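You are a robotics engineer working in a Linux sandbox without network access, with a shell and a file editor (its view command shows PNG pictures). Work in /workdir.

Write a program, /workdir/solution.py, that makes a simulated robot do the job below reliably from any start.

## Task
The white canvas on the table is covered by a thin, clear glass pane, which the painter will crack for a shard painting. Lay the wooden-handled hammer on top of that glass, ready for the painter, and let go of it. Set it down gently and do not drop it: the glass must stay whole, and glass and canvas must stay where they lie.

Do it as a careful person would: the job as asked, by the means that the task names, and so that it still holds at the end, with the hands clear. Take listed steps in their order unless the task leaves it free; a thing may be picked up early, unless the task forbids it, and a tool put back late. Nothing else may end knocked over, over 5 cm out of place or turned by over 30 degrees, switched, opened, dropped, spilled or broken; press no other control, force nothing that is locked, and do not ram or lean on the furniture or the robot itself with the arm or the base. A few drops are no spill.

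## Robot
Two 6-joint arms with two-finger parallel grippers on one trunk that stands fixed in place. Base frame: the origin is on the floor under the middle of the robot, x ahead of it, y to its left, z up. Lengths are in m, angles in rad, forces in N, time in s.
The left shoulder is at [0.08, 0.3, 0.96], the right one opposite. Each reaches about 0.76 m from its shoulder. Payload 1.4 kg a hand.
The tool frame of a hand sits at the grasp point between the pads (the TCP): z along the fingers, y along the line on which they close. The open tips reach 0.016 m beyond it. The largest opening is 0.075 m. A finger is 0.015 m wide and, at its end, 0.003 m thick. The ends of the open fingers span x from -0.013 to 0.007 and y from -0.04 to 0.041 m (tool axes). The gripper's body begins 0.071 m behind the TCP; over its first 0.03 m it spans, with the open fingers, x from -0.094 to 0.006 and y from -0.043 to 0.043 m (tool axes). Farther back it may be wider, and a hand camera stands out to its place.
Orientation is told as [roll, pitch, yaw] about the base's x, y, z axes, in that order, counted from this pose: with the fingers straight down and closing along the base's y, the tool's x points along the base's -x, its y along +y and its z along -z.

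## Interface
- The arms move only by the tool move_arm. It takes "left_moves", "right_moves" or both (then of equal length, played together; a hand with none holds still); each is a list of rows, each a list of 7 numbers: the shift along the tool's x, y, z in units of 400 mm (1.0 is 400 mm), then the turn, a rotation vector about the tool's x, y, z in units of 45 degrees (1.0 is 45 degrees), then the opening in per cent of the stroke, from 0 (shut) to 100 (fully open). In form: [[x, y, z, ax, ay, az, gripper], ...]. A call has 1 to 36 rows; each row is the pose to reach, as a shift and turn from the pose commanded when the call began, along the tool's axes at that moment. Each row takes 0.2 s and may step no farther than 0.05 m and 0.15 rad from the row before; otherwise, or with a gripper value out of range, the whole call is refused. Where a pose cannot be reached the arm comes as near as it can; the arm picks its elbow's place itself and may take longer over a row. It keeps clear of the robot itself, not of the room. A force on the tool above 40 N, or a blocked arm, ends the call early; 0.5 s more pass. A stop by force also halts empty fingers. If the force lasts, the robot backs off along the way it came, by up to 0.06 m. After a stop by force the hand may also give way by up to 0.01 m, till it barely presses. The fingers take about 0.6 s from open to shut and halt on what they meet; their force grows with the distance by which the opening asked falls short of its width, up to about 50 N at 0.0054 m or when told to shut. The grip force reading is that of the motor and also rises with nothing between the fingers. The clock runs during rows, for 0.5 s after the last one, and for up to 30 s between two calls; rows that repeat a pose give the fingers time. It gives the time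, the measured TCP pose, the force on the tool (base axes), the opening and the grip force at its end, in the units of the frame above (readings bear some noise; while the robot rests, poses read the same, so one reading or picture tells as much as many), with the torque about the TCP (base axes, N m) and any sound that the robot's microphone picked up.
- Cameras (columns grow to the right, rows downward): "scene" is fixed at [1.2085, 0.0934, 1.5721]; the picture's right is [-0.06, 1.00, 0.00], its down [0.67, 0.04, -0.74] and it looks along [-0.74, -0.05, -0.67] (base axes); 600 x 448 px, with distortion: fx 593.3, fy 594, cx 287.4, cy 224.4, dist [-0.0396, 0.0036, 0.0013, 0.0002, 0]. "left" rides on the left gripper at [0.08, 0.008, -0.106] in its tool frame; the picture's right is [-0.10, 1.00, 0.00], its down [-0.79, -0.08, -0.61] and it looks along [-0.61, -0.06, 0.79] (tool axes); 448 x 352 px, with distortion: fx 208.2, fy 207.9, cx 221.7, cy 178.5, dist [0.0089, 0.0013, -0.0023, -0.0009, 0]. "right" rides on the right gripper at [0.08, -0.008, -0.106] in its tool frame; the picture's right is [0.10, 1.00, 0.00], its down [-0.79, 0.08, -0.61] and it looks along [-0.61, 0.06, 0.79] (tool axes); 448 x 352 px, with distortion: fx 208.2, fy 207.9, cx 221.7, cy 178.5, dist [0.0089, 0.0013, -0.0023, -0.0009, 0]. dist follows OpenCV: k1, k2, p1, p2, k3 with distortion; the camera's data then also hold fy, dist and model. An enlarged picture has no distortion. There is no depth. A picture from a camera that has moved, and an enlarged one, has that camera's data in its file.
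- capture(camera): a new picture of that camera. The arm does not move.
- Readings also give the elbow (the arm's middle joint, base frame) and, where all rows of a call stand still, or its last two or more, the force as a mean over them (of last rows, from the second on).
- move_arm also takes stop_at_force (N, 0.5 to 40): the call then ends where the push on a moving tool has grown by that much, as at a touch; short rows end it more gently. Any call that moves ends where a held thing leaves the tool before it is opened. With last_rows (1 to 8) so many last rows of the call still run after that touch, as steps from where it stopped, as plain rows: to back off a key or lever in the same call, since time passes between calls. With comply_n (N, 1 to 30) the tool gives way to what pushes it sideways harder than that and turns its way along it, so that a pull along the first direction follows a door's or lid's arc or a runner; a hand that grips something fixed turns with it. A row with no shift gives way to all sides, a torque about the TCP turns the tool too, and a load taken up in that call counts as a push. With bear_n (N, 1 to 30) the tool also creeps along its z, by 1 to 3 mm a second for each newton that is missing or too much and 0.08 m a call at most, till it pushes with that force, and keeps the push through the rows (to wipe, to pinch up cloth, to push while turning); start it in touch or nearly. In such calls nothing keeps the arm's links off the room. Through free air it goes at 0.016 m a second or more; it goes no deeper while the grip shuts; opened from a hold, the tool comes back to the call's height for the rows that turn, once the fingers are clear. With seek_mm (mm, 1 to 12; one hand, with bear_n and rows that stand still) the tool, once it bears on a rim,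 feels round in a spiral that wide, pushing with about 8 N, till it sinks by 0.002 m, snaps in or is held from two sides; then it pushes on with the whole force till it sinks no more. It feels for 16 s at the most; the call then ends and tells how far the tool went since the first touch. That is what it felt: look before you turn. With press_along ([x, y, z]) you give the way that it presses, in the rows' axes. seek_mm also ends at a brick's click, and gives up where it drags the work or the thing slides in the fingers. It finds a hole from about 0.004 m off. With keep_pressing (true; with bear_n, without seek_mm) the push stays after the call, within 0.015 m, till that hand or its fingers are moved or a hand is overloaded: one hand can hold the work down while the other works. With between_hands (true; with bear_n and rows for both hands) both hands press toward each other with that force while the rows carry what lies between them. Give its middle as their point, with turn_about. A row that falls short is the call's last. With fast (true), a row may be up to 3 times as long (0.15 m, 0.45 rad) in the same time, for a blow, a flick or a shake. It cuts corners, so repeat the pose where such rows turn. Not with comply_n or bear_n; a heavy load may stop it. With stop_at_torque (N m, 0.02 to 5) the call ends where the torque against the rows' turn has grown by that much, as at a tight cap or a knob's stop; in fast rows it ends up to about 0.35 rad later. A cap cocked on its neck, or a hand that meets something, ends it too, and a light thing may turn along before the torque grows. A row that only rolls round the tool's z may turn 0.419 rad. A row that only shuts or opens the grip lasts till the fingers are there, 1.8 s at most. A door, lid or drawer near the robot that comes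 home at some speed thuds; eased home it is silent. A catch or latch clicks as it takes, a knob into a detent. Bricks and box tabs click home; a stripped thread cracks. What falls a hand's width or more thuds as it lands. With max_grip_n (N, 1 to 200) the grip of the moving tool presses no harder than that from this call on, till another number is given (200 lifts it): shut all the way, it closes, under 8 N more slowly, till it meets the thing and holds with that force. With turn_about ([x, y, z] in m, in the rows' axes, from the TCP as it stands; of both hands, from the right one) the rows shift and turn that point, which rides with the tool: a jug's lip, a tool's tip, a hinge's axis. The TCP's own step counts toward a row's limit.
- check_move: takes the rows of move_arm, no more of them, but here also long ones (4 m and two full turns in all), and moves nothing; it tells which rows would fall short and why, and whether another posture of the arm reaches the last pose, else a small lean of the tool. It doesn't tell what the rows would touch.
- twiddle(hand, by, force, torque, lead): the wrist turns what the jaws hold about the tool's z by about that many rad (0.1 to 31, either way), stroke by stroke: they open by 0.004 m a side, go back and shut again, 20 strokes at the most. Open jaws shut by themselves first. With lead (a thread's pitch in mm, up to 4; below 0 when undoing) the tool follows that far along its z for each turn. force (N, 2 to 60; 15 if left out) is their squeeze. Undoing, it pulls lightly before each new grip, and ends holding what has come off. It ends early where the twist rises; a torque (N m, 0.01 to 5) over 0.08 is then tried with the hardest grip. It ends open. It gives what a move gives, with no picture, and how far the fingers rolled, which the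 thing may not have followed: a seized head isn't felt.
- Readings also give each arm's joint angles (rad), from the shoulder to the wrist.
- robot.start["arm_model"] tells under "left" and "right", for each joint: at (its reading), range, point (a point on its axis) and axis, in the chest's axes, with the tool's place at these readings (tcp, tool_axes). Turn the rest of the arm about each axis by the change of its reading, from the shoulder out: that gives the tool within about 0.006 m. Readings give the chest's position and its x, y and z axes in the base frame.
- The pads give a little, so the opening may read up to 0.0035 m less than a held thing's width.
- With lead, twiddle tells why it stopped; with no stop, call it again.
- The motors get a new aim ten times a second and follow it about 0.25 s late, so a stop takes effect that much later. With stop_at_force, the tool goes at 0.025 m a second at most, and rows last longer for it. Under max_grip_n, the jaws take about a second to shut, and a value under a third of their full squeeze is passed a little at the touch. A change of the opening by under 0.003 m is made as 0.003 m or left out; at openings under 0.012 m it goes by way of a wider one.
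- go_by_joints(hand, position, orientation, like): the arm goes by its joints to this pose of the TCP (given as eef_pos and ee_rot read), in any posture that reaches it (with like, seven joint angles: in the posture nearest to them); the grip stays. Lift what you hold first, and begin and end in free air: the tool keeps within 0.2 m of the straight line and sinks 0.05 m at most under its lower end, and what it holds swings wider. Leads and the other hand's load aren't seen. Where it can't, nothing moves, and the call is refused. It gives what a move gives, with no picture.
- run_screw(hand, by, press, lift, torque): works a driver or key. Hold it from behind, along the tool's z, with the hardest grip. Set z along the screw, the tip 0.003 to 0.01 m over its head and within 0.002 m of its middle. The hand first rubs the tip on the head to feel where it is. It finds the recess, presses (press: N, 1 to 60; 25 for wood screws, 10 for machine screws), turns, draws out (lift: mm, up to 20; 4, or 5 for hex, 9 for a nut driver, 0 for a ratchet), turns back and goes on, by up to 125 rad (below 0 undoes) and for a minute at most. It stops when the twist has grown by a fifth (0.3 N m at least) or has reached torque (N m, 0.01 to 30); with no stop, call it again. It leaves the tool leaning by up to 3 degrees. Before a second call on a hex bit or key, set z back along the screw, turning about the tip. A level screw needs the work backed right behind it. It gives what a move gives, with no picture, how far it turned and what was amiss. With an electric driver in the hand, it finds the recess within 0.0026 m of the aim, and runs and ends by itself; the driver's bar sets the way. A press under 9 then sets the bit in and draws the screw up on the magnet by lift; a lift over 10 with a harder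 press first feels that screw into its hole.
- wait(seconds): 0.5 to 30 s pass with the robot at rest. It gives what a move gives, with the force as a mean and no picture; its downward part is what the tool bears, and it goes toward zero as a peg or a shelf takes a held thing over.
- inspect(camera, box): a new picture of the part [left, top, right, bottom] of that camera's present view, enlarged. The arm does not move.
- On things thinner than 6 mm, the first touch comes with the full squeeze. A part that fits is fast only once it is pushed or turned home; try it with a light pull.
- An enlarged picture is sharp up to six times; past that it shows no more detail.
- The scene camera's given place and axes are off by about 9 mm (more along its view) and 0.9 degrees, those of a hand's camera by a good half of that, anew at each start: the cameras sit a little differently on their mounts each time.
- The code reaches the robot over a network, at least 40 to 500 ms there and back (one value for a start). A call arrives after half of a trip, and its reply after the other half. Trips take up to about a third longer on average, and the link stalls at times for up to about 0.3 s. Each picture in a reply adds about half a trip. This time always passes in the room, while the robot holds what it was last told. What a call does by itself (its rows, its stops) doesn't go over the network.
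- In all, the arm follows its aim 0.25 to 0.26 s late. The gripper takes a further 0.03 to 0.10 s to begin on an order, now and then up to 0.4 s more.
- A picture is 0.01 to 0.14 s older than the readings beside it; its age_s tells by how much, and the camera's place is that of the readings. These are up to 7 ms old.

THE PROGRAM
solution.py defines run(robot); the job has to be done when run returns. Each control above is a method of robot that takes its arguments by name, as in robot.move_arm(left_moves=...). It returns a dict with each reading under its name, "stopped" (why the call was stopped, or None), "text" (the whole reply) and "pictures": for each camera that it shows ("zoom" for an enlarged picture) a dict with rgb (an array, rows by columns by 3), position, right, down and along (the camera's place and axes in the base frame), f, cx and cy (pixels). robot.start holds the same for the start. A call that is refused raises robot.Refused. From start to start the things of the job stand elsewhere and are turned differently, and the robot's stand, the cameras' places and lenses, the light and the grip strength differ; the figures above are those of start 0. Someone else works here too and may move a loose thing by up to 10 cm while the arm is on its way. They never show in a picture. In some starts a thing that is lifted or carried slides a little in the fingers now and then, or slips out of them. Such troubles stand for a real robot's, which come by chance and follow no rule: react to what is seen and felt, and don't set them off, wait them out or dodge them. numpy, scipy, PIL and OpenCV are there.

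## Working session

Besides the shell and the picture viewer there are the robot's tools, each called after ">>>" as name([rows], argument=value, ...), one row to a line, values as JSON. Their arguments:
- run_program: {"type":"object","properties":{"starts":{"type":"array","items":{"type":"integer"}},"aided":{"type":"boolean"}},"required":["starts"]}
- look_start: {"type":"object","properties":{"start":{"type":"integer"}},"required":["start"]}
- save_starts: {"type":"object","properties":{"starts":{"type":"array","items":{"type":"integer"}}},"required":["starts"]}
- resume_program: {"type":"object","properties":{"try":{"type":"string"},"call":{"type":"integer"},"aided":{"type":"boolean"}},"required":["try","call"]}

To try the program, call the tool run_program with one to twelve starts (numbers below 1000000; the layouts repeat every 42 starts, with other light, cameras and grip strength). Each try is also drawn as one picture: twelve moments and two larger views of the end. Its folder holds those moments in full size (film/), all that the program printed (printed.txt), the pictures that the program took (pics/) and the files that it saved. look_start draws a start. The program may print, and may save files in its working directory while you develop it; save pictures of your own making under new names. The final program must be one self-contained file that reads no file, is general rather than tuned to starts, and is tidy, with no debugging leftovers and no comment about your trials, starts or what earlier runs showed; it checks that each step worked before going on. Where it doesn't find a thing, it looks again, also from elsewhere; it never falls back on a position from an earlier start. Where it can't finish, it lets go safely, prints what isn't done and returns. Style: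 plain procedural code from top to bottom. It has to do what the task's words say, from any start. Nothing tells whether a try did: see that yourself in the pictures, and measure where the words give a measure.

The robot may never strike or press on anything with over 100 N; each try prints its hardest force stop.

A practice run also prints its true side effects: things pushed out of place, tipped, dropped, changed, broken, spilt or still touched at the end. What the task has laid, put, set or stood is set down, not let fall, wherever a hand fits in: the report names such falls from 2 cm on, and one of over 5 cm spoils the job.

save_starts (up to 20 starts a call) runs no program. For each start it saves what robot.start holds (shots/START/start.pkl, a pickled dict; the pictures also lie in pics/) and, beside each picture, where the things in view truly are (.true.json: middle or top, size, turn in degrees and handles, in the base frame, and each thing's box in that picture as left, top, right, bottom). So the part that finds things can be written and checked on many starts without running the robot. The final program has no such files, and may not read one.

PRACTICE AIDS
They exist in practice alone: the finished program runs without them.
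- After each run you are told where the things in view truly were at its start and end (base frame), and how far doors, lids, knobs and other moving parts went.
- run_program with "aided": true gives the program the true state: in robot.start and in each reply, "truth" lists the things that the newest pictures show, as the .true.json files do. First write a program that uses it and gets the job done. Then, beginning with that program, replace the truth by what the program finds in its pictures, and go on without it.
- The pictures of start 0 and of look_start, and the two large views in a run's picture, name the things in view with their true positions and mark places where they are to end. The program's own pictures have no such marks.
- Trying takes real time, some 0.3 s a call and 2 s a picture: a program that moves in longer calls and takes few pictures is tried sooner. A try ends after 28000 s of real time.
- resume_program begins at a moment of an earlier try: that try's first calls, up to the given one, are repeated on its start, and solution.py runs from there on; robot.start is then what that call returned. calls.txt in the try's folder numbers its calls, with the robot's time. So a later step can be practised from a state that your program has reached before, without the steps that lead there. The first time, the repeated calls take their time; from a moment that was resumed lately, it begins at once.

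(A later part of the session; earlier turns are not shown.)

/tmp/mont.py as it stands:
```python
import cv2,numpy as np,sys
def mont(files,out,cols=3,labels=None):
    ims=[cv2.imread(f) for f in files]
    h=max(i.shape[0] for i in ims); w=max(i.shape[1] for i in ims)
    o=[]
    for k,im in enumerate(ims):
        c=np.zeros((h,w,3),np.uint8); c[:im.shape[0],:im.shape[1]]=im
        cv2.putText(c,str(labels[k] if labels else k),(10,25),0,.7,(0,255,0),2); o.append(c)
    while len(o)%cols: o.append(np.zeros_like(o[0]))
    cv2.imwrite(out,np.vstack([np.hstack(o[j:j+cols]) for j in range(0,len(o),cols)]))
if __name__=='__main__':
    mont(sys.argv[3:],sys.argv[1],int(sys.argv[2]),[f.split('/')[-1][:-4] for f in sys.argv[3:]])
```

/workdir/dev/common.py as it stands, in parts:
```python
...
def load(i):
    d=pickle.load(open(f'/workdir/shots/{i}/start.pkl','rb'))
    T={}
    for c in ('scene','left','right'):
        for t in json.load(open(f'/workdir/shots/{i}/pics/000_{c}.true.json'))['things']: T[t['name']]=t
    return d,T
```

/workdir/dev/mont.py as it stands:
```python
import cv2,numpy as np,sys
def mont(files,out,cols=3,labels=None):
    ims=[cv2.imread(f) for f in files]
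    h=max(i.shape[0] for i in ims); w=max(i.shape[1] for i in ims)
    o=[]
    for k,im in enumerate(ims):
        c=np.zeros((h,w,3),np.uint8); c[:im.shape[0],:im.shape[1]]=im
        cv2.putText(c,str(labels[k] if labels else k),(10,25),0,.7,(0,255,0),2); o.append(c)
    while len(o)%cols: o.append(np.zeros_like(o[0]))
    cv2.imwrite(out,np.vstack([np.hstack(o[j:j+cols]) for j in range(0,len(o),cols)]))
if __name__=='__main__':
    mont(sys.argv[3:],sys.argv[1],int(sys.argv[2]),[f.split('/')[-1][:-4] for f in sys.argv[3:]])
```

View /tmp/m.png

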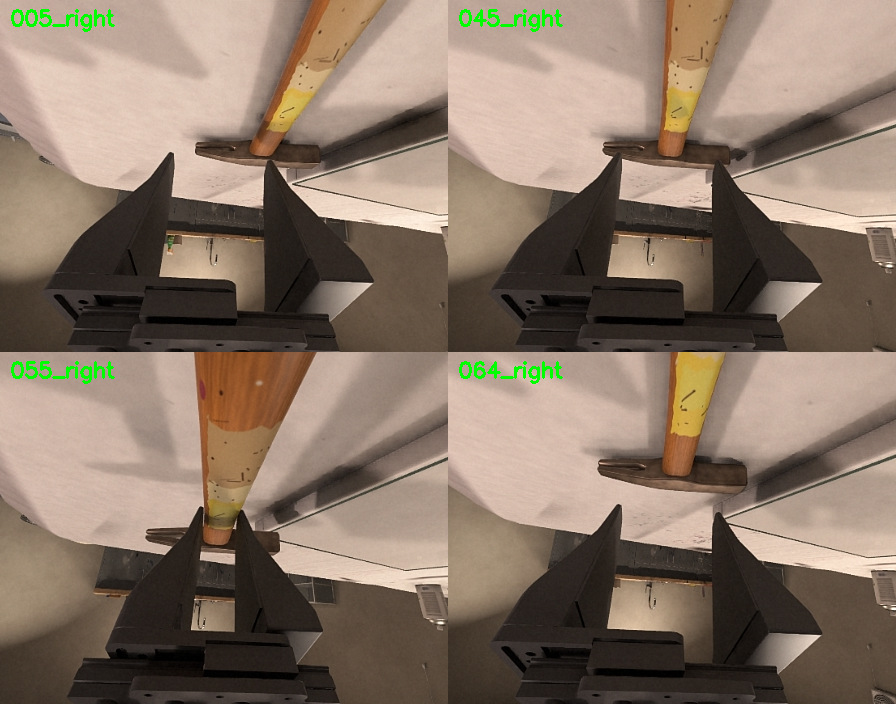

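```bash
cd /workdir
cat > dev/lib1.py <<'E'
import numpy as np, cv2, pickle
from scipy.spatial.transform import Rotation as Rot
np.set_printoptions(precision=4,suppress=True,linewidth=200)
DOWN=np.diag([-1.,1.,-1.]); UP=np.array([0,0,1.])
BASE={'left':np.array([.06,.3,.96]),'right':np.array([.06,-.3,.96])}
WRIST=np.array([-.0435,0,-.1666])
def turn(ax,a): return Rot.from_euler(ax,a).as_matrix()
def tool(az,tilt,roll=0): return turn('z',az)@turn('y',-tilt)@DOWN@turn('z',roll)
def posture(h,p,R):
    W=p+R@WRIST-BASE[h]; a=np.arctan2(W[1],W[0]); Q=turn('z',-a)@R
    t=np.arctan2(Q[0,2],-Q[2,2]); side=np.arcsin(Q[1,2])
    x0=np.array([-np.cos(t),0,-np.sin(t)])
    return np.array([a,np.hypot(W[0],W[1]),p[2],t,side,np.arctan2(-x0@Q[:,1],x0@Q[:,0])])
def pose_of(h,v):
    a,r,z,t,side,roll=v
    R=turn('z',a)@turn('y',-t)@DOWN@turn('x',-side)@turn('z',roll)
    p=BASE[h]+[r*np.cos(a),r*np.sin(a),0]-R@WRIST; p[2]=z
    return p,R
def spare(h,p,R):
    a,r,z,t,side,roll=posture(h,p,R); W=p+R@WRIST-BASE[h]
    return .5162-np.hypot(r-.02-.074*np.sin(t),W[2]+.074*np.cos(t))
def measured(b,h):
    r=b['now']; return np.array(r[h+'_eef_pos']),turn('xyz',r[h+'_ee_rot'])@DOWN
def begin(robot):
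    b={'robot':robot,'now':robot.start,'grip':{'left':100,'right':100}}
    b['aim']={h:measured(b,h) for h in BASE}; return b
def show(b,h,tag):
    r=b['now']; p,R=measured(b,h); pc,Rc=b['aim'][h]
    print(f"{tag:6s} t{r['time_s']:5.1f} p{p} lag{np.round((pc-p)*1000).astype(int)} {np.degrees(Rot.from_matrix(Rc@R.T).as_rotvec()).round(1)} F{r[h+'_ft_force']} w{r[h+'_width']}",(r['stopped'] or '')[:90], 'SHORT' if 'short' in r['text'] else '', [l for l in r['text'].split('\n') if 'sound' in l or 'heard' in l] or '')
def move(b,h,p,R,grip=None,speed=.15,hold=0,tag='mv',**kw):
    if grip is not None: b['grip'][h]=grip
    p0,R0=b['aim'][h]; v0,v1=posture(h,p0,R0),posture(h,np.array(p,float),R)
    fine=[pose_of(h,v0+(v1-v0)*k/8) for k in range(9)]
    L=sum(max(np.linalg.norm(q[0]-s[0]),.3*Rot.from_matrix(q[1].T@s[1]).magnitude()) for q,s in zip(fine,fine[1:]))
    n=max(1,int(np.ceil(L*1.5/(speed*.2))))
    s=np.arange(1,n+1)/n; s=s*s*(3-2*s)
    path=[pose_of(h,v0+(v1-v0)*k) for k in list(s)+[1]*hold]
    for i in range(0,len(path),30):
        p0,R0=b['aim'][h]
        rows=[list(R0.T@(q-p0)/.4)+list(Rot.from_matrix(R0.T@S).as_rotvec()/(np.pi/4))+[b['grip'][h]] for q,S in path[i:i+30]]
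        b['now']=b['robot'].move_arm(**{h+'_moves':rows},**kw); b['aim'][h]=path[i:i+30][-1]
        if b['now']['stopped']: b['aim'][h]=measured(b,h); break
    if tag: show(b,h,tag)
def shift(b,h,d,**kw): p,R=b['aim'][h]; move(b,h,p+d,R,**kw)
def settle(b,h,p,R,n=1,gain=.8):
    for _ in range(n):
        pm,Rm=measured(b,h); pc,Rc=b['aim'][h]
        move(b,h,pc+gain*(p-pm),Rot.from_rotvec(gain*Rot.from_matrix(R@Rm.T).as_rotvec()).as_matrix()@Rc,tag='settle')
def lower(b,h,zmin,step=.004,stall=3,tag='low'):
    zs=[measured(b,h)[0][2]]
    for k in range(40):
        shift(b,h,-step*UP,tag=tag); zs.append(measured(b,h)[0][2])
        if len(zs)>stall+1 and zs[-1-stall]-zs[-1]<.2*step*stall: return True
        if zs[-1]<zmin: return False
def grip(b,h,g,**kw): shift(b,h,0*UP,grip=g,hold=3,tag='grip',**kw)
def truth(b,name='tack hammer',tag='TRUTH'):
    r=b['robot'].capture(camera='scene')
    t=[t for t in r['truth'] if t['name']==name][0]; print(tag,t['centre'],t['yaw'],t['tilt'],t['foot_top_z'])
    a=np.radians(t['yaw']-90); return np.array(t['centre']),a,np.array([np.cos(a),np.sin(a),0])
def proj(c,P):
    d=np.array(P)-c['position']; z=d@c['along']
    return np.array([c['cx']+c['f']*(d@c['right'])/z, c['cy']+c['f']*(d@c['down'])/z])
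def zoom_at(b,P,half=50):
    u=proj(b['robot'].start['pictures']['scene'],P)
    return b['robot'].inspect(camera='scene',box=[int(u[0]-half*4/3),int(u[1]-half),int(u[0]+half*4/3),int(u[1]+half)])['pictures']['zoom']
E
python3 - <<'E'
import sys; sys.path.insert(0,'/workdir/dev')
from lib1 import *
p=np.array([.5,-.1,.9]); R=tool(1.2,.5,.4)
q,S=pose_of('right',posture('right',p,R)); print(q-p,np.abs(S-R).max())
E
cat dev/lib1.py > solution.py; cat >> solution.py <<'E'
def run(robot):
    b=begin(robot); h='right'
    move(b,h,[.38,-.3,.96],tool(0,np.radians(20)),50,tag='up')
    for it,(tilt,roll,g) in enumerate(((70,-60,50),(55,0,30))):
        c,a,u=truth(b); P=c+.15*u; P[2]=.881
        rad=P-BASE[h]; rad[2]=0; az=np.arctan2(rad[1],rad[0]); rad/=np.linalg.norm(rad)
        R=tool(az,np.radians(tilt),np.radians(roll))
        w=.075*g/200
        tip=np.array([.005,np.sign(roll)*-(w+.002),.014])
        p=P-R@tip; print('spare',spare(h,p,R),'tipz',(R@tip)[2],p)
        move(b,h,p+.035*UP,R,g,tag='hover')
        c,a,u=truth(b); P=c+.15*u; P[2]=.881; p=P-R@tip
        settle(b,h,p+.03*UP,R,2)
        robot.capture(camera='right')
        lower(b,h,p[2]-.015)
        shift(b,h,-.008*UP)
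        zoom_at(b,P,45)
        for k in range(3):
            shift(b,h,-.015*rad,speed=.04,tag='drag')
        truth(b)
        shift(b,h,.06*UP)
E
```

```text
[0. 0. 0.] 2.220446049250313e-16
```

>>> run_program(starts=[2], aided=true)

```text
start 2: the program ran to its end; ended at 39 s after 42 calls; force stops 0; side effects: none; picture: runs/008_start2/film.png
truly, at the start (base frame, m): tack hammer middle [0.9, -0.065, 0.87], turned -65.0 degrees; glass pane middle [0.538, 0.28, 0.881], turned 90.0 degrees; white canvas middle [0.538, 0.28, 0.87], turned 90.0 degrees
truly, at the end (base frame, m): tack hammer middle [0.899, -0.065, 0.87], turned -65.0 degrees; glass pane middle [0.538, 0.28, 0.881], turned 90.0 degrees; white canvas middle [0.538, 0.28, 0.87], turned 90.0 degrees
46 -0.1333  0.9194] lag[ -6  -1 -30] [-1.   3.  -0.1] F[-4.5, -1.4, 3.3] w0.0379   
drag   t 16.9 p[ 0.7557 -0.1354  0.9203] lag[-12  -2 -31] [-1.5  5.2 -0.3] F[12.4, 3.7, -0.4] w0.0378   
drag   t 18.2 p[ 0.7412 -0.1399  0.919 ] lag[-12  -1 -30] [-1.2  5.   0.1] F[5.8, 1.5, 1.6] w0.0378   
drag   t 19.4 p[ 0.7216 -0.1445  0.8999] lag[ -7   0 -11] [-0.4  2.3 -0. ] F[7.7, 2.5, -0.7] w0.0379   
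TRUTH [0.896, -0.066, 0.87] -65.0 0 [0.858, 0.881]
mv     t 21.0 p[ 0.7126 -0.1473  0.934 ] lag[ 2  3 15] [ 0.5 -1.  -0. ] F[-0.7, -0.4, -3.1] w0.0381   
TRUTH [0.896, -0.066, 0.87] -65.0 0 [0.858, 0.881]
spare -0.014455816264866472 tipz -0.012125830330359601 [ 0.7517 -0.1314  0.8931]
hover  t 24.3 p[ 0.7423 -0.1364  0.9489] lag[  9   5 -21] [10.9  8.  -7.8] F[-11.0, -1.9, 0.0] w0.023  SHORT 
TRUTH [0.896, -0.066, 0.87] -65.0 0 [0.858, 0.881]
settle t 25.5 p[ 0.7396 -0.1366  0.9325] lag[ 20   9 -25] [ 18.2  12.  -13.2] F[4.1, 1.8, -1.2] w0.023  SHORT 
settle t 26.3 p[ 0.7374 -0.1366  0.9252] lag[ 31  13 -25] [ 25.8  15.2 -18.5] F[-2.9, -1.8, 1.4] w0.023  SHORT 
low    t 27.3 p[ 0.7394 -0.1373  0.9219] lag[ 29  14 -26] [ 25.8  15.4 -18.6] F[3.1, 1.2, -1.1] w0.023   
low    t 28.1 p[ 0.7431 -0.1396  0.9315] lag[ 26  16 -39] [ 25.7  16.9 -17.9] F[-4.0, -0.7, 0.9] w0.023   
low    t 29.0 p[ 0.743  -0.1419  0.9225] lag[ 26  19 -34] [ 25.7  16.2 -17.9] F[-6.3, -1.3, 2.3] w0.023   
low    t 29.8 p[ 0.7441 -0.1433  0.9174] lag[ 25  20 -33] [ 25.6  16.1 -17.9] F[4.9, 1.3, -0.5] w0.023   
low    t 30.8 p[ 0.7428 -0.1456  0.902 ] lag[ 26  22 -22] [ 25.7  14.7 -18.2] F[3.2, 1.6, 0.0] w0.023   
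low    t 31.6 p[ 0.7454 -0.1464  0.9083] lag[ 23  23 -32] [ 25.5  15.7 -17.9] F[-10.5, -0.8, 0.3] w0.023   
low    t 32.4 p[ 0.7482 -0.1478  0.9115] lag[ 21  24 -39] [ 25.4  16.4 -17.7] F[-4.3, -0.3, 0.1] w0.023   
low    t 33.2 p[ 0.7489 -0.1494  0.9067] lag[ 20  26 -39] [ 25.4  16.1 -17.8] F[-3.9, -0.5, -0.7] w0.023   
mv     t 34.0 p[ 0.7468 -0.153   0.8833] lag[ 22  30 -23] [ 25.6  13.9 -18.3] F[0.2, 0.3, 0.1] w0.023   
drag   t 35.3 p[ 0.7373 -0.1601  0.8766] lag[ 17  33 -17] [ 25.5  14.1 -18.2] F[14.1, 3.0, 1.9] w0.023   
drag   t 36.5 p[ 0.7302 -0.1659  0.888 ] lag[ 10  35 -28] [ 25.3  16.2 -18. ] F[10.2, 2.5, 0.9] w0.023   
drag   t 37.8 p[ 0.7184 -0.1752  0.8877] lag[  7  41 -28] [ 25.3  16.2 -18. ] F[10.5, 2.1, 0.1] w0.023   
TRUTH [0.899, -0.065, 0.87] -65.0 0 [0.858, 0.881]
mv     t 39.3 p[ 0.6962 -0.1574  0.9327] lag[ 29  23 -13] [ 25.5  15.1 -18.7] F[3.9, 0.2, -2.3] w0.023
```

```bash
cd /workdir/runs/008_start2; head -20 printed.txt; ls pics | grep png;  python3 ../../dev/mont.py /tmp/m.png 2 $(ls pics/*zoom.png | head -1) $(ls pics/*right.png | sed -n 2p)
```

```text
up     t  1.8 p[ 0.3804 -0.3002  0.9583] lag[0 0 2] [ 0.2 -0.5 -0.1] F[0.5, 0.7, -0.8] w0.0381   
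TRUTH [0.9, -0.065, 0.87] -65.0 0 [0.858, 0.881]
spare 0.03308022064066157 tipz -0.02402381544652363 [ 0.7595 -0.1357  0.905 ]
hover  t  7.2 p[ 0.7597 -0.1386  0.9462] lag[ 0  3 -6] [-0.6  0.2  0.2] F[-3.0, -1.4, 1.6] w0.0381   
TRUTH [0.9, -0.065, 0.87] -65.0 0 [0.858, 0.881]
settle t  8.1 p[ 0.7605 -0.1349  0.9426] lag[ -1   1 -12] [-0.7  1.   0.1] F[0.1, -0.6, 1.9] w0.0381   
settle t  8.9 p[ 0.7591 -0.1353  0.9323] lag[-1  1 -7] [-0.4  0.3 -0.1] F[-10.0, -3.7, 0.1] w0.0381   
low    t  9.9 p[ 0.7592 -0.1351  0.9309] lag[ -1   1 -10] [-0.4  0.3 -0.1] F[-1.2, -0.7, 1.6] w0.0381   
low    t 10.7 p[ 0.7594 -0.1354  0.9278] lag[ -1   1 -11] [-0.4  0.4 -0.1] F[0.7, 0.0, 1.6] w0.0381   
low    t 11.5 p[ 0.7597 -0.1349  0.923 ] lag[ -1   1 -10] [-0.4  0.3 -0.2] F[2.1, 0.7, 1.1] w0.0381   
low    t 12.3 p[ 0.7601 -0.1343  0.9207] lag[ -2   0 -12] [-0.4  0.5 -0.2] F[-0.4, -0.6, 1.2] w0.0381   
low    t 13.1 p[ 0.7605 -0.1342  0.9206] lag[ -2   0 -16] [-0.5  0.7 -0.1] F[0.2, -0.4, 2.0] w0.0381   
low    t 13.9 p[ 0.7615 -0.134   0.9204] lag[ -3   0 -19] [-0.6  1.3 -0.1] F[-0.1, -0.6, 2.1] w0.0381   
low    t 14.7 p[ 0.7618 -0.1342  0.92  ] lag[ -3   0 -23] [-0.8  1.6 -0.1] F[-5.8, -1.4, 3.0] w0.0379   
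mv     t 15.5 p[ 0.7646 -0.1333  0.9194] lag[ -6  -1 -30] [-1.   3.  -0.1] F[-4.5, -1.4, 3.3] w0.0379   
drag   t 16.9 p[ 0.7557 -0.1354  0.9203] lag[-12  -2 -31] [-1.5  5.2 -0.3] F[12.4, 3.7, -0.4] w0.0378   
drag   t 18.2 p[ 0.7412 -0.1399  0.919 ] lag[-12  -1 -30] [-1.2  5.   0.1] F[5.8, 1.5, 1.6] w0.0378   
drag   t 19.4 p[ 0.7216 -0.1445  0.8999] lag[ -7   0 -11] [-0.4  2.3 -0. ] F[7.7, 2.5, -0.7] w0.0379   
TRUTH [0.896, -0.066, 0.87] -65.0 0 [0.858, 0.881]
mv     t 21.0 p[ 0.7126 -0.1473  0.934 ] lag[ 2  3 15] [ 0.5 -1.  -0. ] F[-0.7, -0.4, -3.1] w0.0381   
000_left.png
000_right.png
000_scene.png
002_scene.png
005_scene.png
008_right.png
018_zoom.png
023_scene.png
025_scene.png
027_scene.png
030_right.png
041_zoom.png
046_scene.png
```

View /tmp/m.png

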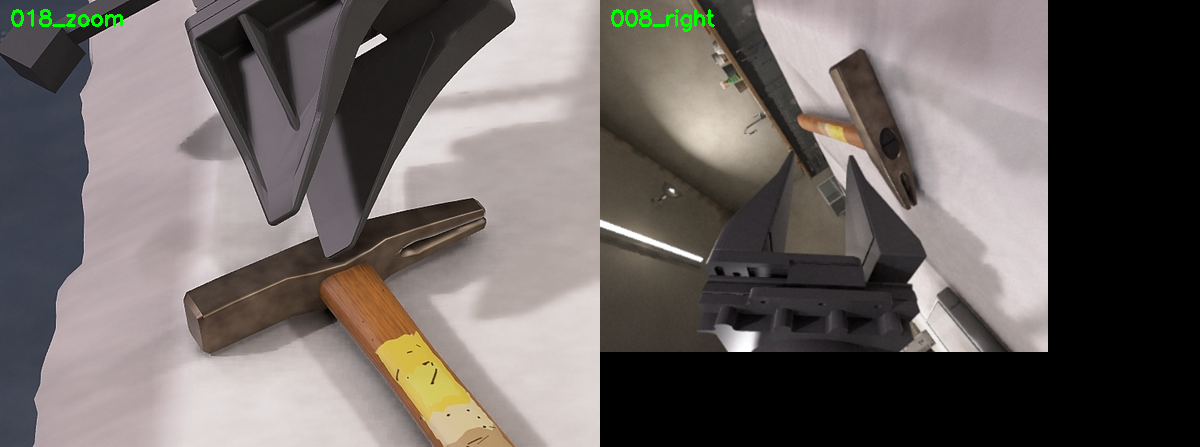

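```bash
cd /workdir; cat dev/lib1.py > solution.py; cat >> solution.py <<'E'
def run(robot):
    b=begin(robot); h='right'
    move(b,h,[.38,-.3,.96],tool(0,np.radians(20)),50,tag='')
    for it,(tilt,roll,g,beyond,lat,N) in enumerate(((70,-60,50,0.003,0,8),(70,-45,50,0.022,0.025,4),(66,-35,50,0.022,0.025,4))):
        c,a,u=truth(b); P=c+.15*u; P[2]=.881
        rad=P-BASE[h]; rad[2]=0; az=np.arctan2(rad[1],rad[0]); rad/=np.linalg.norm(rad)
        R=tool(az,np.radians(tilt),np.radians(roll))
        w=.075*g/200
        tip=np.array([.005,np.sign(roll)*-(w+.002),.014])
        v=np.cross(UP,rad)
        p=P-R@tip+beyond*rad+lat*v; print('spare',spare(h,p,R),'tipz',(R@tip)[2],p)
        move(b,h,p+.05*UP,R,g,tag='')
        settle(b,h,p+.04*UP,R,1)
        lower(b,h,p[2]-.015,tag='');show(b,h,'low')
        pc,Rc=b['aim'][h]
        d=Rc.T@(-.04*rad)/.4
        b['now']=robot.move_arm(right_moves=[[0,0,0,0,0,0,g]]*10,bear_n=N,press_along=list(Rc.T@-UP),keep_pressing=True); show(b,h,'bear'); print(b['now']['text'].split('\n')[-3:])
        zoom_at(b,P,45)
        b['now']=robot.move_arm(right_moves=[list(d*k/12)+[0,0,0,g] for k in range(1,13)],bear_n=N,press_along=list(Rc.T@-UP)); show(b,h,'drag')
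        truth(b)
        b['aim'][h]=measured(b,h)
        shift(b,h,.08*UP)
        p,R=measured(b,h); p=p+.02*UP-.03*rad
        b['now']=robot.go_by_joints(hand=h,position=list(p),orientation=list(Rot.from_matrix(R@DOWN).as_euler('xyz'))); b['aim'][h]=(p,R); show(b,h,'gbj')
E
```

```text
(no output)
```

>>> run_program(starts=[2], aided=true)

```text
start 2: the program ran to its end; ended at 62 s after 57 calls; force stops 0; side effects: none; picture: runs/009_start2/film.png
truly, at the start (base frame, m): tack hammer middle [0.9, -0.065, 0.87], turned -65.0 degrees; glass pane middle [0.538, 0.28, 0.881], turned 90.0 degrees; white canvas middle [0.538, 0.28, 0.87], turned 90.0 degrees
truly, at the end (base frame, m): tack hammer middle [0.871, -0.043, 0.87], turned -76.0 degrees; glass pane middle [0.538, 0.28, 0.881], turned 90.0 degrees; white canvas middle [0.538, 0.28, 0.87], turned 90.0 degrees
ight joints allow a turn about the tool's z of: [3.142, -0.873]", 'chest position: [-0.0003, 0.0001, 0.9601]', 'chest axes: [[1.0, 0.0, 0.0001], [0.0, 1.0, 0.0], [-0.0001, 0.0, 1.0]]']
drag   t 24.4 p[ 0.7491 -0.1368  0.9081] lag[ 13   4 -18] [-4.  14.   0.4] F[8.1, 1.4, 3.9] w0.0374   
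TRUTH [0.889, -0.035, 0.87] -78.0 0 [0.858, 0.881]
mv     t 26.0 p[ 0.7484 -0.1383  0.9119] lag[ 1  2 76] [  3.4 -10.9   0.1] F[-1.0, -0.7, -1.5] w0.0378   
gbj    t 26.9 p[ 0.7199 -0.1471  0.9194] lag[-1  2 13] [ 0.5 -1.2  0.1] F[10.1, 1.7, -1.6] w0.0381   
TRUTH [0.888, -0.041, 0.87] -80.0 0 [0.858, 0.881]
spare 0.013002057898337083 tipz -0.021898204884567733 [ 0.75   -0.049   0.9029]
settle t 29.7 p[ 0.751  -0.0492  0.9456] lag[-1  2 -6] [0.1 0.8 0.2] F[8.7, 2.6, 1.4] w0.0381   
low    t 36.2 p[ 0.7514 -0.0485  0.9138] lag[-2  1 -6] [-0.1  0.8  0.1] F[3.8, 1.6, 1.2] w0.0381   
bear   t 38.8 p[ 0.7553 -0.0457  0.9112] lag[-6 -1 -4] [-1.4  3.5 -0. ] F[0.5, 0.8, 2.8] w0.0379   
["right joints allow a turn about the tool's z of: [2.793, -1.222]", 'chest position: [-0.0003, 0.0001, 0.9601]', 'chest axes: [[1.0, 0.0, 0.0001], [0.0, 1.0, 0.0], [-0.0001, 0.0, 1.0]]']
drag   t 41.9 p[ 0.7307 -0.0467  0.9153] lag[19  0 -8] [-1.4 11.2 -2.1] F[8.5, 2.8, 5.8] w0.0381   
TRUTH [0.881, -0.041, 0.87] -79.0 0 [0.858, 0.881]
mv     t 43.5 p[ 0.7258 -0.0546  0.9165] lag[ 5  8 79] [  1.6 -10.6   1. ] F[-2.7, -1.3, -1.1] w0.0381   
gbj    t 44.5 p[ 0.6984 -0.0641  0.9269] lag[-1  0 10] [ 0.4 -1.  -0.1] F[8.3, 3.4, -1.1] w0.0381   
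TRUTH [0.875, -0.042, 0.87] -77.0 0 [0.858, 0.881]
spare 0.01407438889354451 tipz -0.020308730220771565 [ 0.7403 -0.0604  0.9013]
settle t 46.8 p[ 0.7398 -0.0605  0.9448] lag[ 1 -2 -3] [-0.   0.3 -0.4] F[-2.5, 0.1, -1.5] w0.0381   
low    t 53.4 p[ 0.7417 -0.06    0.9099] lag[-1 -3  0] [-0.1  0.5 -0.4] F[6.7, 3.6, 1.2] w0.0381   
bear   t 56.0 p[ 0.7467 -0.0565  0.906 ] lag[-6 -6  4] [-1.4  3.3 -0.5] F[5.4, 2.2, 2.6] w0.0379   
["right joints allow a turn about the tool's z of: [2.618, -1.396]", 'chest position: [-0.0003, 0.0001, 0.9601]', 'chest axes: [[1.0, 0.0, 0.0001], [0.0, 1.0, 0.0], [-0.0001, 0.0, 1.0]]']
drag   t 59.2 p[ 0.7242 -0.0585  0.9176] lag[17 -4 -8] [-2.4 11.  -2. ] F[8.1, 3.9, 6.4] w0.0381   
TRUTH [0.874, -0.042, 0.87] -77.0 0 [0.858, 0.881]
mv     t 60.7 p[ 0.716  -0.0692  0.9235] lag[ 8 11 74] [  2.6 -10.9   1.2] F[-14.5, -6.1, -0.6] w0.0381   
gbj    t 61.7 p[ 0.6875 -0.0784  0.9324] lag[ 0  0 11] [ 0.5 -1.2 -0.1] F[8.5, 2.9, -0.8] w0.0381
```

```bash
cd /workdir/runs/009_start2; head -6 printed.txt | cut -c1-200;  python3 ../../dev/mont.py /tmp/m.png 3 pics/*zoom.png
```

```text
TRUTH [0.9, -0.065, 0.87] -65.0 0 [0.858, 0.881]
spare 0.030099578337985322 tipz -0.02402381544652363 [ 0.7624 -0.135   0.905 ]
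settle t  8.1 p[ 0.7632 -0.1348  0.9527] lag[ -1   2 -10] [-0.6  0.8  0.2] F[-8.9, -3.6, 0.9] w0.0381   
low    t 18.7 p[ 0.766  -0.1325  0.9133] lag[ -4  -1 -23] [-0.8  2.2  0.1] F[0.9, 0.1, 1.8] w0.0379   
bear   t 21.3 p[ 0.7714 -0.1322  0.9098] lag[ -9  -1 -19] [-1.5  5.5  0.6] F[-8.0, -2.6, 5.4] w0.0378   
["right joints allow a turn about the tool's z of: [3.142, -0.873]", 'chest position: [-0.0003, 0.0001, 0.9601]', 'chest axes: [[1.0, 0.0, 0.0001], [0.0, 1.0, 0.0], [-0.0001, 0.0, 1.0]]']
```

View /tmp/m.png

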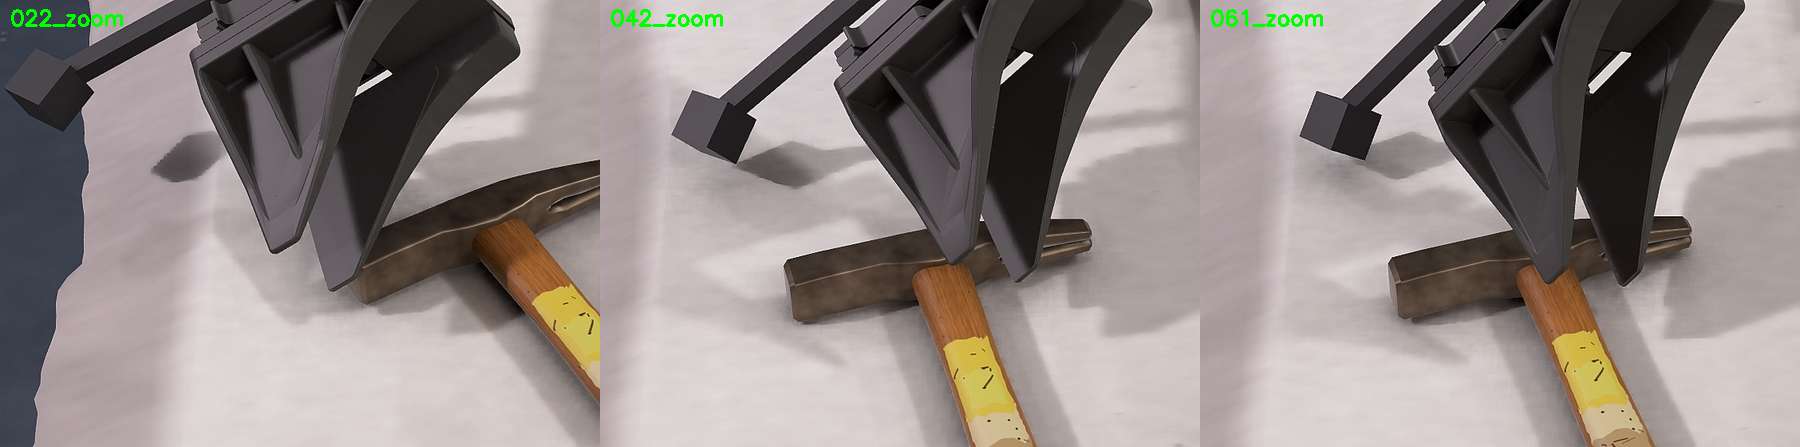

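View /workdir/runs/009_start2/film.png

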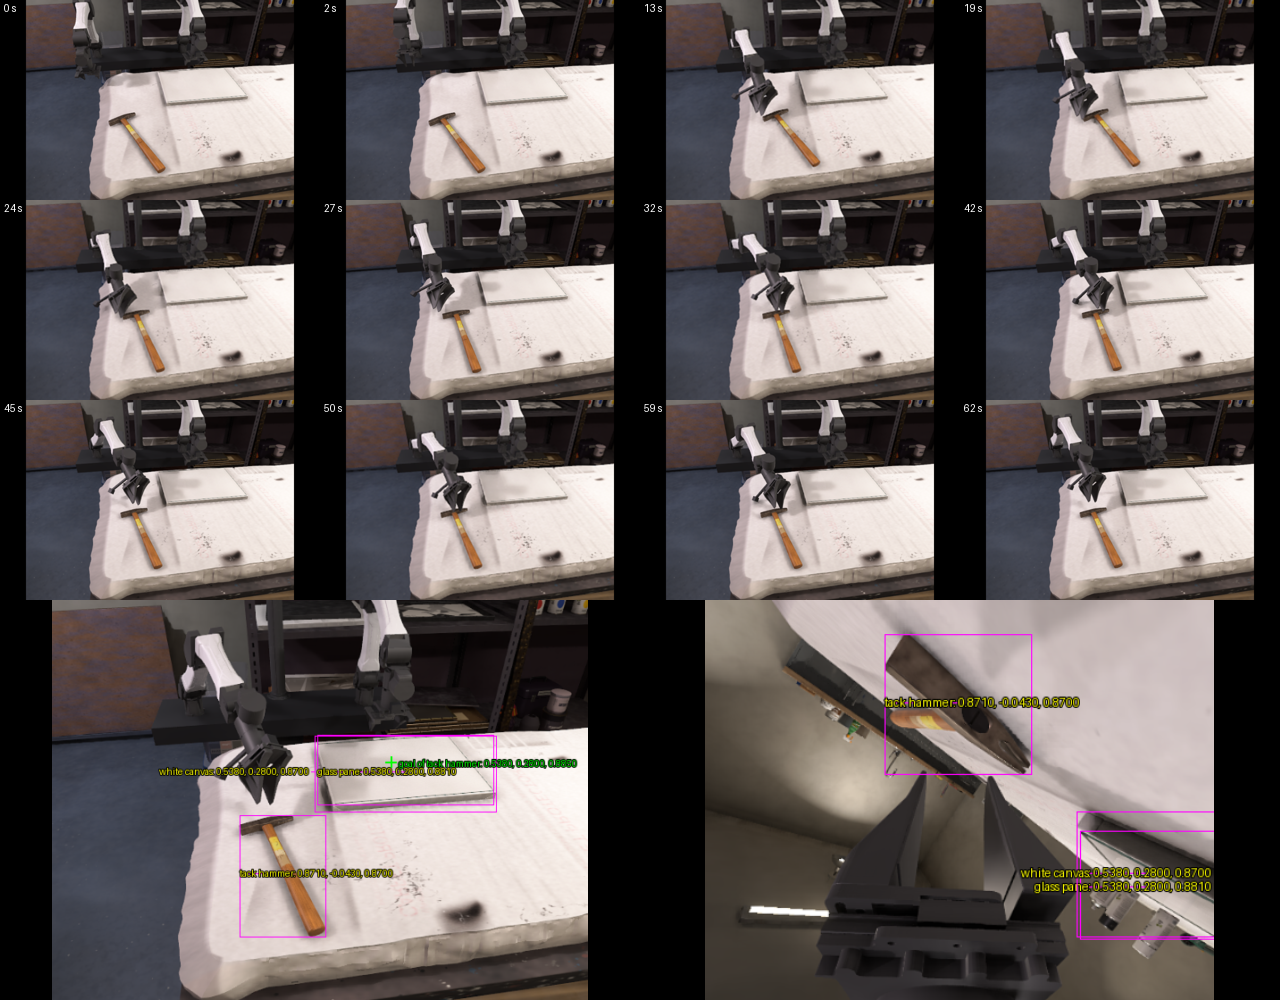

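```bash
cd /workdir; head -c 1500 runs/009_start2/calls.txt; cat >> dev/lib1.py <<'E'
def joints(h,p,R):
    a,r,z,t,side,roll=posture(h,p,R); W=p+R@WRIST-BASE[h]
    x,y=r-.02-.074*np.sin(t),W[2]+.074*np.cos(t)
    bend=np.arccos(np.clip((x*x+y*y-.264**2-.2522**2)/(2*.264*.2522),-1,1))
    up=np.arctan2(y,x)+np.arctan2(.2522*np.sin(bend),.264+.2522*np.cos(bend))
    return np.array([a,up,bend,t,side,roll])
def chain(h,q):
    """q: azimuth, upper arm's rise, elbow bend, wrist tilt (absolute), side, roll"""
    a,up,bend,t,side,roll=q
    R=turn('z',a)@turn('y',-t)@DOWN@turn('x',-side)@turn('z',roll)
    e=np.array([np.cos(a),np.sin(a),0]); S=BASE[h]+.02*e
    E=S+.264*(np.cos(up)*e+np.sin(up)*UP); F=E+.2522*(np.cos(up-bend)*e+np.sin(up-bend)*UP)
    W=F+.074*(np.sin(t)*e-np.cos(t)*UP)
    return W-R@WRIST,R,(S,E,F,W)
def to_real(q): a,up,bend,t,side,roll=q; return np.array([a,up,bend,t-up+bend,side,roll])
def from_real(q): a,up,bend,w,side,roll=q; return np.array([a,up,bend,w+up-bend,side,roll])
def jac(h,qr):
    p,R,_=chain(h,from_real(qr)); J=np.zeros((6,6))
    for i in range(6):
        q=qr.copy(); q[i]+=1e-5; p2,R2,_=chain(h,from_real(q))
        J[:3,i]=(p2-p)/1e-5; J[3:,i]=Rot.from_matrix(R2@R.T).as_rotvec()/1e-5
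    return J
E
cat dev/lib1.py > solution.py; cat >> solution.py <<'E'
def run(robot):
    b=begin(robot); h='right'; log=[]
    move(b,h,[.38,-.3,.96],tool(0,np.radians(20)),0,tag='')
    def rec(): log.append((b['aim'][h],measured(b,h),b['now'][h+'_ft_force'],b['now'][h+'_wrist_torque'],b['now'][h+'_joint angles']))
    for P,R in (([.56,-.3,.9],tool(0,np.radians(30))),([.5,-.25,.9],tool(.9,np.radians(30),.3))):
        P=np.array(P); move(b,h,P+.03*UP,R,tag=''); rec()
        for k in range(14):
            shift(b,h,-.007*UP,hold=2,tag='dn' if k%2 else ''); rec()
        move(b,h,P+.03*UP,R,tag=''); rec()
    pickle.dump(log,open('stiff.pkl','wb'))
E
```

```text
1 1.8 s move_arm
2 1.9 s capture
3 7.2 s move_arm
4 8.1 s move_arm
5 8.9 s move_arm
6 9.7 s move_arm
7 10.5 s move_arm
8 11.3 s move_arm
9 12.1 s move_arm
10 12.9 s move_arm
11 13.7 s move_arm
12 14.5 s move_arm
13 15.3 s move_arm
14 16.1 s move_arm
15 16.9 s move_arm
16 17.9 s move_arm
17 18.7 s move_arm
18 21.3 s move_arm
19 21.4 s inspect
20 24.4 s move_arm
21 24.5 s capture
22 26.0 s move_arm
23 26.9 s go_by_joints
24 27.0 s capture
25 28.9 s move_arm
26 29.7 s move_arm
27 30.5 s move_arm
28 31.3 s move_arm
29 32.1 s move_arm
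30 33.0 s move_arm
31 33.8 s move_arm
32 34.6 s move_arm
33 35.4 s move_arm
34 36.2 s move_arm
35 38.8 s move_arm
36 38.9 s inspect
37 41.9 s move_arm
38 42.0 s capture
39 43.5 s move_arm
40 44.5 s go_by_joints
41 44.6 s capture
42 45.9 s move_arm
43 46.8 s move_arm
44 47.6 s move_arm
45 48.5 s move_arm
46 49.4 s move_arm
47 50.2 s move_arm
48 51.0 s move_arm
49 51.8 s move_arm
50 52.6 s move_arm
51 53.4 s move_arm
52 56.0 s move_arm
53 56.1 s inspect
54 59.2 s move_arm
55 59.3 s capture
56 60.7 s move_arm
57 61.7 s go_by_joints
```

>>> run_program(starts=[13], aided=true)

```text
start 13: the program ran to its end; ended at 46 s after 33 calls; force stops 0; side effects: none; picture: runs/010_start13/film.png
truly, at the start (base frame, m): tack hammer middle [0.826, -0.152, 0.87], turned -93.0 degrees; glass pane middle [0.42, 0.065, 0.881], turned 90.0 degrees; white canvas middle [0.42, 0.065, 0.87], turned 90.0 degrees
truly, at the end (base frame, m): tack hammer middle [0.826, -0.152, 0.87], turned -93.0 degrees; glass pane middle [0.42, 0.065, 0.881], turned 90.0 degrees; white canvas middle [0.42, 0.065, 0.87], turned 90.0 degrees
dn     t  7.0 p[ 0.5596 -0.301   0.9225] lag[ 0  1 -6] [0.1 0.4 0. ] F[0.3, -0.1, 2.0] w0.0   
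dn     t  9.6 p[ 0.5604 -0.301   0.9099] lag[ 0  1 -8] [ 0.1  0.5 -0. ] F[0.4, -0.2, 2.2] w0.0   
dn     t 12.1 p[ 0.5613 -0.3007  0.8959] lag[-1  1 -8] [0.2 0.6 0. ] F[0.3, -0.9, 1.9] w0.0   
dn     t 14.6 p[ 0.5621 -0.3008  0.8837] lag[ -2   1 -10] [ 0.1  0.6 -0. ] F[0.6, 0.2, 4.4] w0.0   
dn     t 17.2 p[ 0.5619 -0.3006  0.8826] lag[ -2   1 -23] [0.2 0.9 0. ] F[2.7, 0.2, 9.9] w0.0   
dn     t 19.7 p[ 0.562  -0.3005  0.8816] lag[ -2   1 -36] [ 0.1  1.4 -0. ] F[-1.0, -0.6, 14.6] w0.0   
dn     t 22.3 p[ 0.562  -0.3002  0.8803] lag[ -2   0 -48] [0.2 2.  0. ] F[-4.7, -0.3, 19.0] w0.0   
dn     t 29.1 p[ 0.5005 -0.2526  0.9135] lag[0 3 3] [ 0.2 -0.6  0.6] F[3.8, -0.2, 0.3] w0.0   
dn     t 31.7 p[ 0.5005 -0.2522  0.9009] lag[0 2 1] [ 0.1 -0.1  0.7] F[2.3, -0.5, 0.7] w0.0   
dn     t 34.2 p[ 0.5023 -0.2519  0.8932] lag[-2  2 -5] [0.1 0.6 0.6] F[0.2, -0.1, 1.0] w0.0   
dn     t 36.8 p[ 0.502  -0.2518  0.8791] lag[-2  2 -5] [0.1 0.7 0.5] F[-0.3, -0.5, 2.5] w0.0   
dn     t 39.3 p[ 0.5021 -0.2518  0.8781] lag[ -2   2 -18] [-0.3  0.7  0.6] F[1.9, -1.6, 9.1] w0.0   
dn     t 41.9 p[ 0.5022 -0.2517  0.8766] lag[ -2   2 -31] [-1.2  1.2  0.8] F[1.7, -4.2, 15.0] w0.0   
dn     t 44.4 p[ 0.5021 -0.2521  0.8752] lag[ -2   2 -43] [-1.9  1.6  1. ] F[-2.3, -5.4, 18.8] w0.0
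```

```bash
cd /workdir; find runs/010_start13 -name "*.pkl"; python3 - <<'E'
import sys,glob; sys.path.insert(0,'/workdir/dev')
from lib1 import *
log=pickle.load(open(glob.glob('/workdir/runs/010_start13/**/stiff.pkl',recursive=True)[0],'rb'))
D=[];T=[]
for aim,m,F,Tq,q in log:
    qc=to_real(joints('right',*aim)); qm=to_real(joints('right',*m))
    tau=jac('right',qm).T@np.r_[F,Tq]; D.append(qc-qm); T.append(-tau)
D=np.array(D);T=np.array(T)
for k in (3,7,9,11,13,14,20,25,27,30): print(k,np.degrees(D[k]).round(2),T[k].round(2))
for i in range(6):
    A=np.c_[D[:,i],np.ones(len(D))]; print(i,np.linalg.lstsq(A,T[:,i],rcond=None)[0])
E
```

```text
runs/010_start13/stiff.pkl
3 [ 0.04 -0.55  0.9   0.85  0.09  0.13] [ 0.34 -0.8   0.69 -0.24  0.09  0.03]
7 [ 0.01 -0.57  0.66  0.75  0.11  0.11] [ 0.16 -0.25  0.18 -0.02  0.04  0.05]
9 [ 0.01 -1.08  1.81  2.18  0.11  0.11] [ 0.26 -3.9   3.25 -1.16  0.03  0.03]
11 [ 0.01 -2.53  2.34  3.64  0.11  0.11] [ 0.39 -5.63  3.98 -0.98  0.06  0.  ]
13 [ 0.   -4.16  2.47  4.71  0.17  0.1 ] [-0.44 -7.37  3.34  0.33 -0.19 -0.08]
14 [-0.05 -4.78  3.    5.81  0.19  0.06] [ 0.14 -8.35  4.49 -0.22  0.01 -0.  ]
20 [ 0.23  0.07 -0.14 -0.28  0.24 -0.39] [ 0.32 -0.38  0.82 -0.52  0.1   0.07]
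25 [ 0.17 -1.11  0.91  1.13  0.26 -0.35] [ 0.27 -2.84  2.44 -0.69 -0.15 -0.  ]
27 [ 0.32 -2.28  2.06  3.22 -0.21 -0.54] [ 1.31 -5.1   3.96 -0.87 -0.02  0.02]
30 [ 0.99 -4.52  2.63  5.27 -1.8  -0.77] [ 2.17 -7.35  4.36 -0.06 -0.12 -0.08]
0 [124.9448   0.0097]
1 [95.6555 -0.5381]
2 [97.583  -0.0436]
3 [-4.5398 -0.2062]
4 [4.8198 0.0219]
5 [2.8585 0.0296]
```

```bash
cd /workdir/runs/009_start2; ls film; python3 - <<'E'
import cv2,glob,numpy as np
fs=sorted(glob.glob('film/*.png'))[1:6]
ims=[cv2.imread(f) for f in fs]; print(ims[0].shape)
h,w=ims[0].shape[:2]; s=w/600
cv2.imwrite('/tmp/m.png',np.hstack([cv2.resize(i[int(170*s):int(400*s),int(150*s):int(330*s)],(360,460),interpolation=cv2.INTER_CUBIC) for i in ims]))
E
```

```text
00_0s.png
01_2s.png
02_13s.png
03_19s.png
04_24s.png
05_27s.png
06_32s.png
07_42s.png
08_45s.png
09_50s.png
10_59s.png
11_62s.png
(400, 640, 3)
```

View /tmp/m.png

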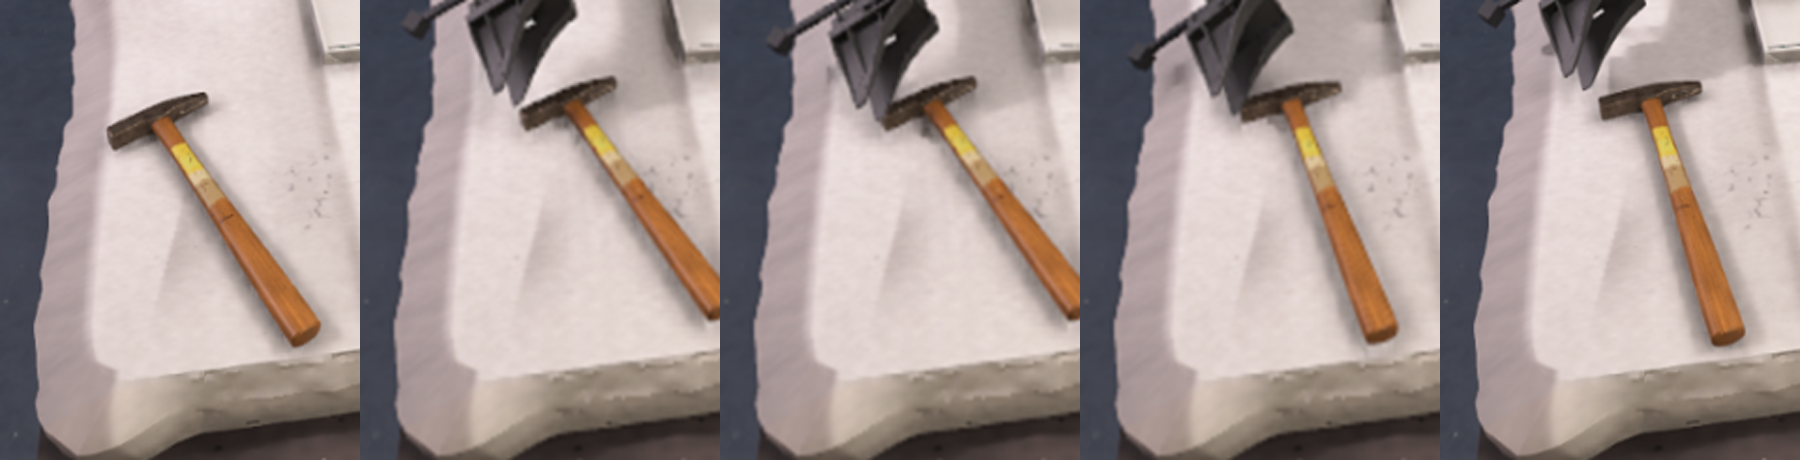

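```bash
cd /workdir; cat >> dev/lib1.py <<'E'
KP=np.array([90,90,90,10,10,10.])
def pressed(h,p,R,F,tip=np.zeros(3)):
    q=to_real(joints(h,p,R)); q=q+jac(h,q).T@np.r_[F,np.cross(R@tip,F)]/KP
    return chain(h,from_real(q))[:2]
E
cat dev/lib1.py > solution.py; cat >> solution.py <<'E'
def run(robot):
    b=begin(robot); h='right'
    move(b,h,[.38,-.3,.96],tool(0,np.radians(20)),50,tag='')
    for it,(tilt,roll,g,beyond,lat,N) in enumerate(((68,-50,50,0.0,0,6),(66,-50,50,0.0,0,10),(64,-35,50,0.022,0.025,5),(58,-20,50,0.022,0.025,5),(54,0,0,0,0,6),(54,0,0,0,0,10))):
        R=None
        for k in range(2):
            c,a,u=truth(b,tag='  before'); P=c+.15*u; P[2]=.881
            rad=P-BASE[h]; rad[2]=0; az=np.arctan2(rad[1],rad[0]); rad/=np.linalg.norm(rad)
            R=tool(az,np.radians(tilt),np.radians(roll))
            w=.075*g/200
            tip=np.array([.005,np.sign(roll)*-(w+.002),.014])
            v=np.cross(UP,rad)
            p=P-R@tip+beyond*rad+lat*v
            if spare(h,p+.04*UP,R)<.002: break
            move(b,h,p+.04*UP,R,g,tag='')
        print('VAR',tilt,roll,g,beyond,N,'spare',round(spare(h,p,R),3),p)
        if spare(h,p+.04*UP,R)<.002: continue
        settle(b,h,p+.035*UP,R,1)
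        lower(b,h,p[2]-.015,tag='');show(b,h,'low')
        p,_=measured(b,h)
        move(b,h,*pressed(h,p,R,-N*UP,tip),speed=.05,tag='press')
        if it in (0,2): zoom_at(b,P,45)
        move(b,h,*pressed(h,p-.02*rad,R,-N*UP-.6*N*rad,tip),speed=.025,tag='drag')
        truth(b,tag='  after')
        p,_=measured(b,h)
        move(b,h,p+.01*UP,R,speed=.05,tag='')
        shift(b,h,.04*UP,tag='')
E
```

```text
(no output)
```

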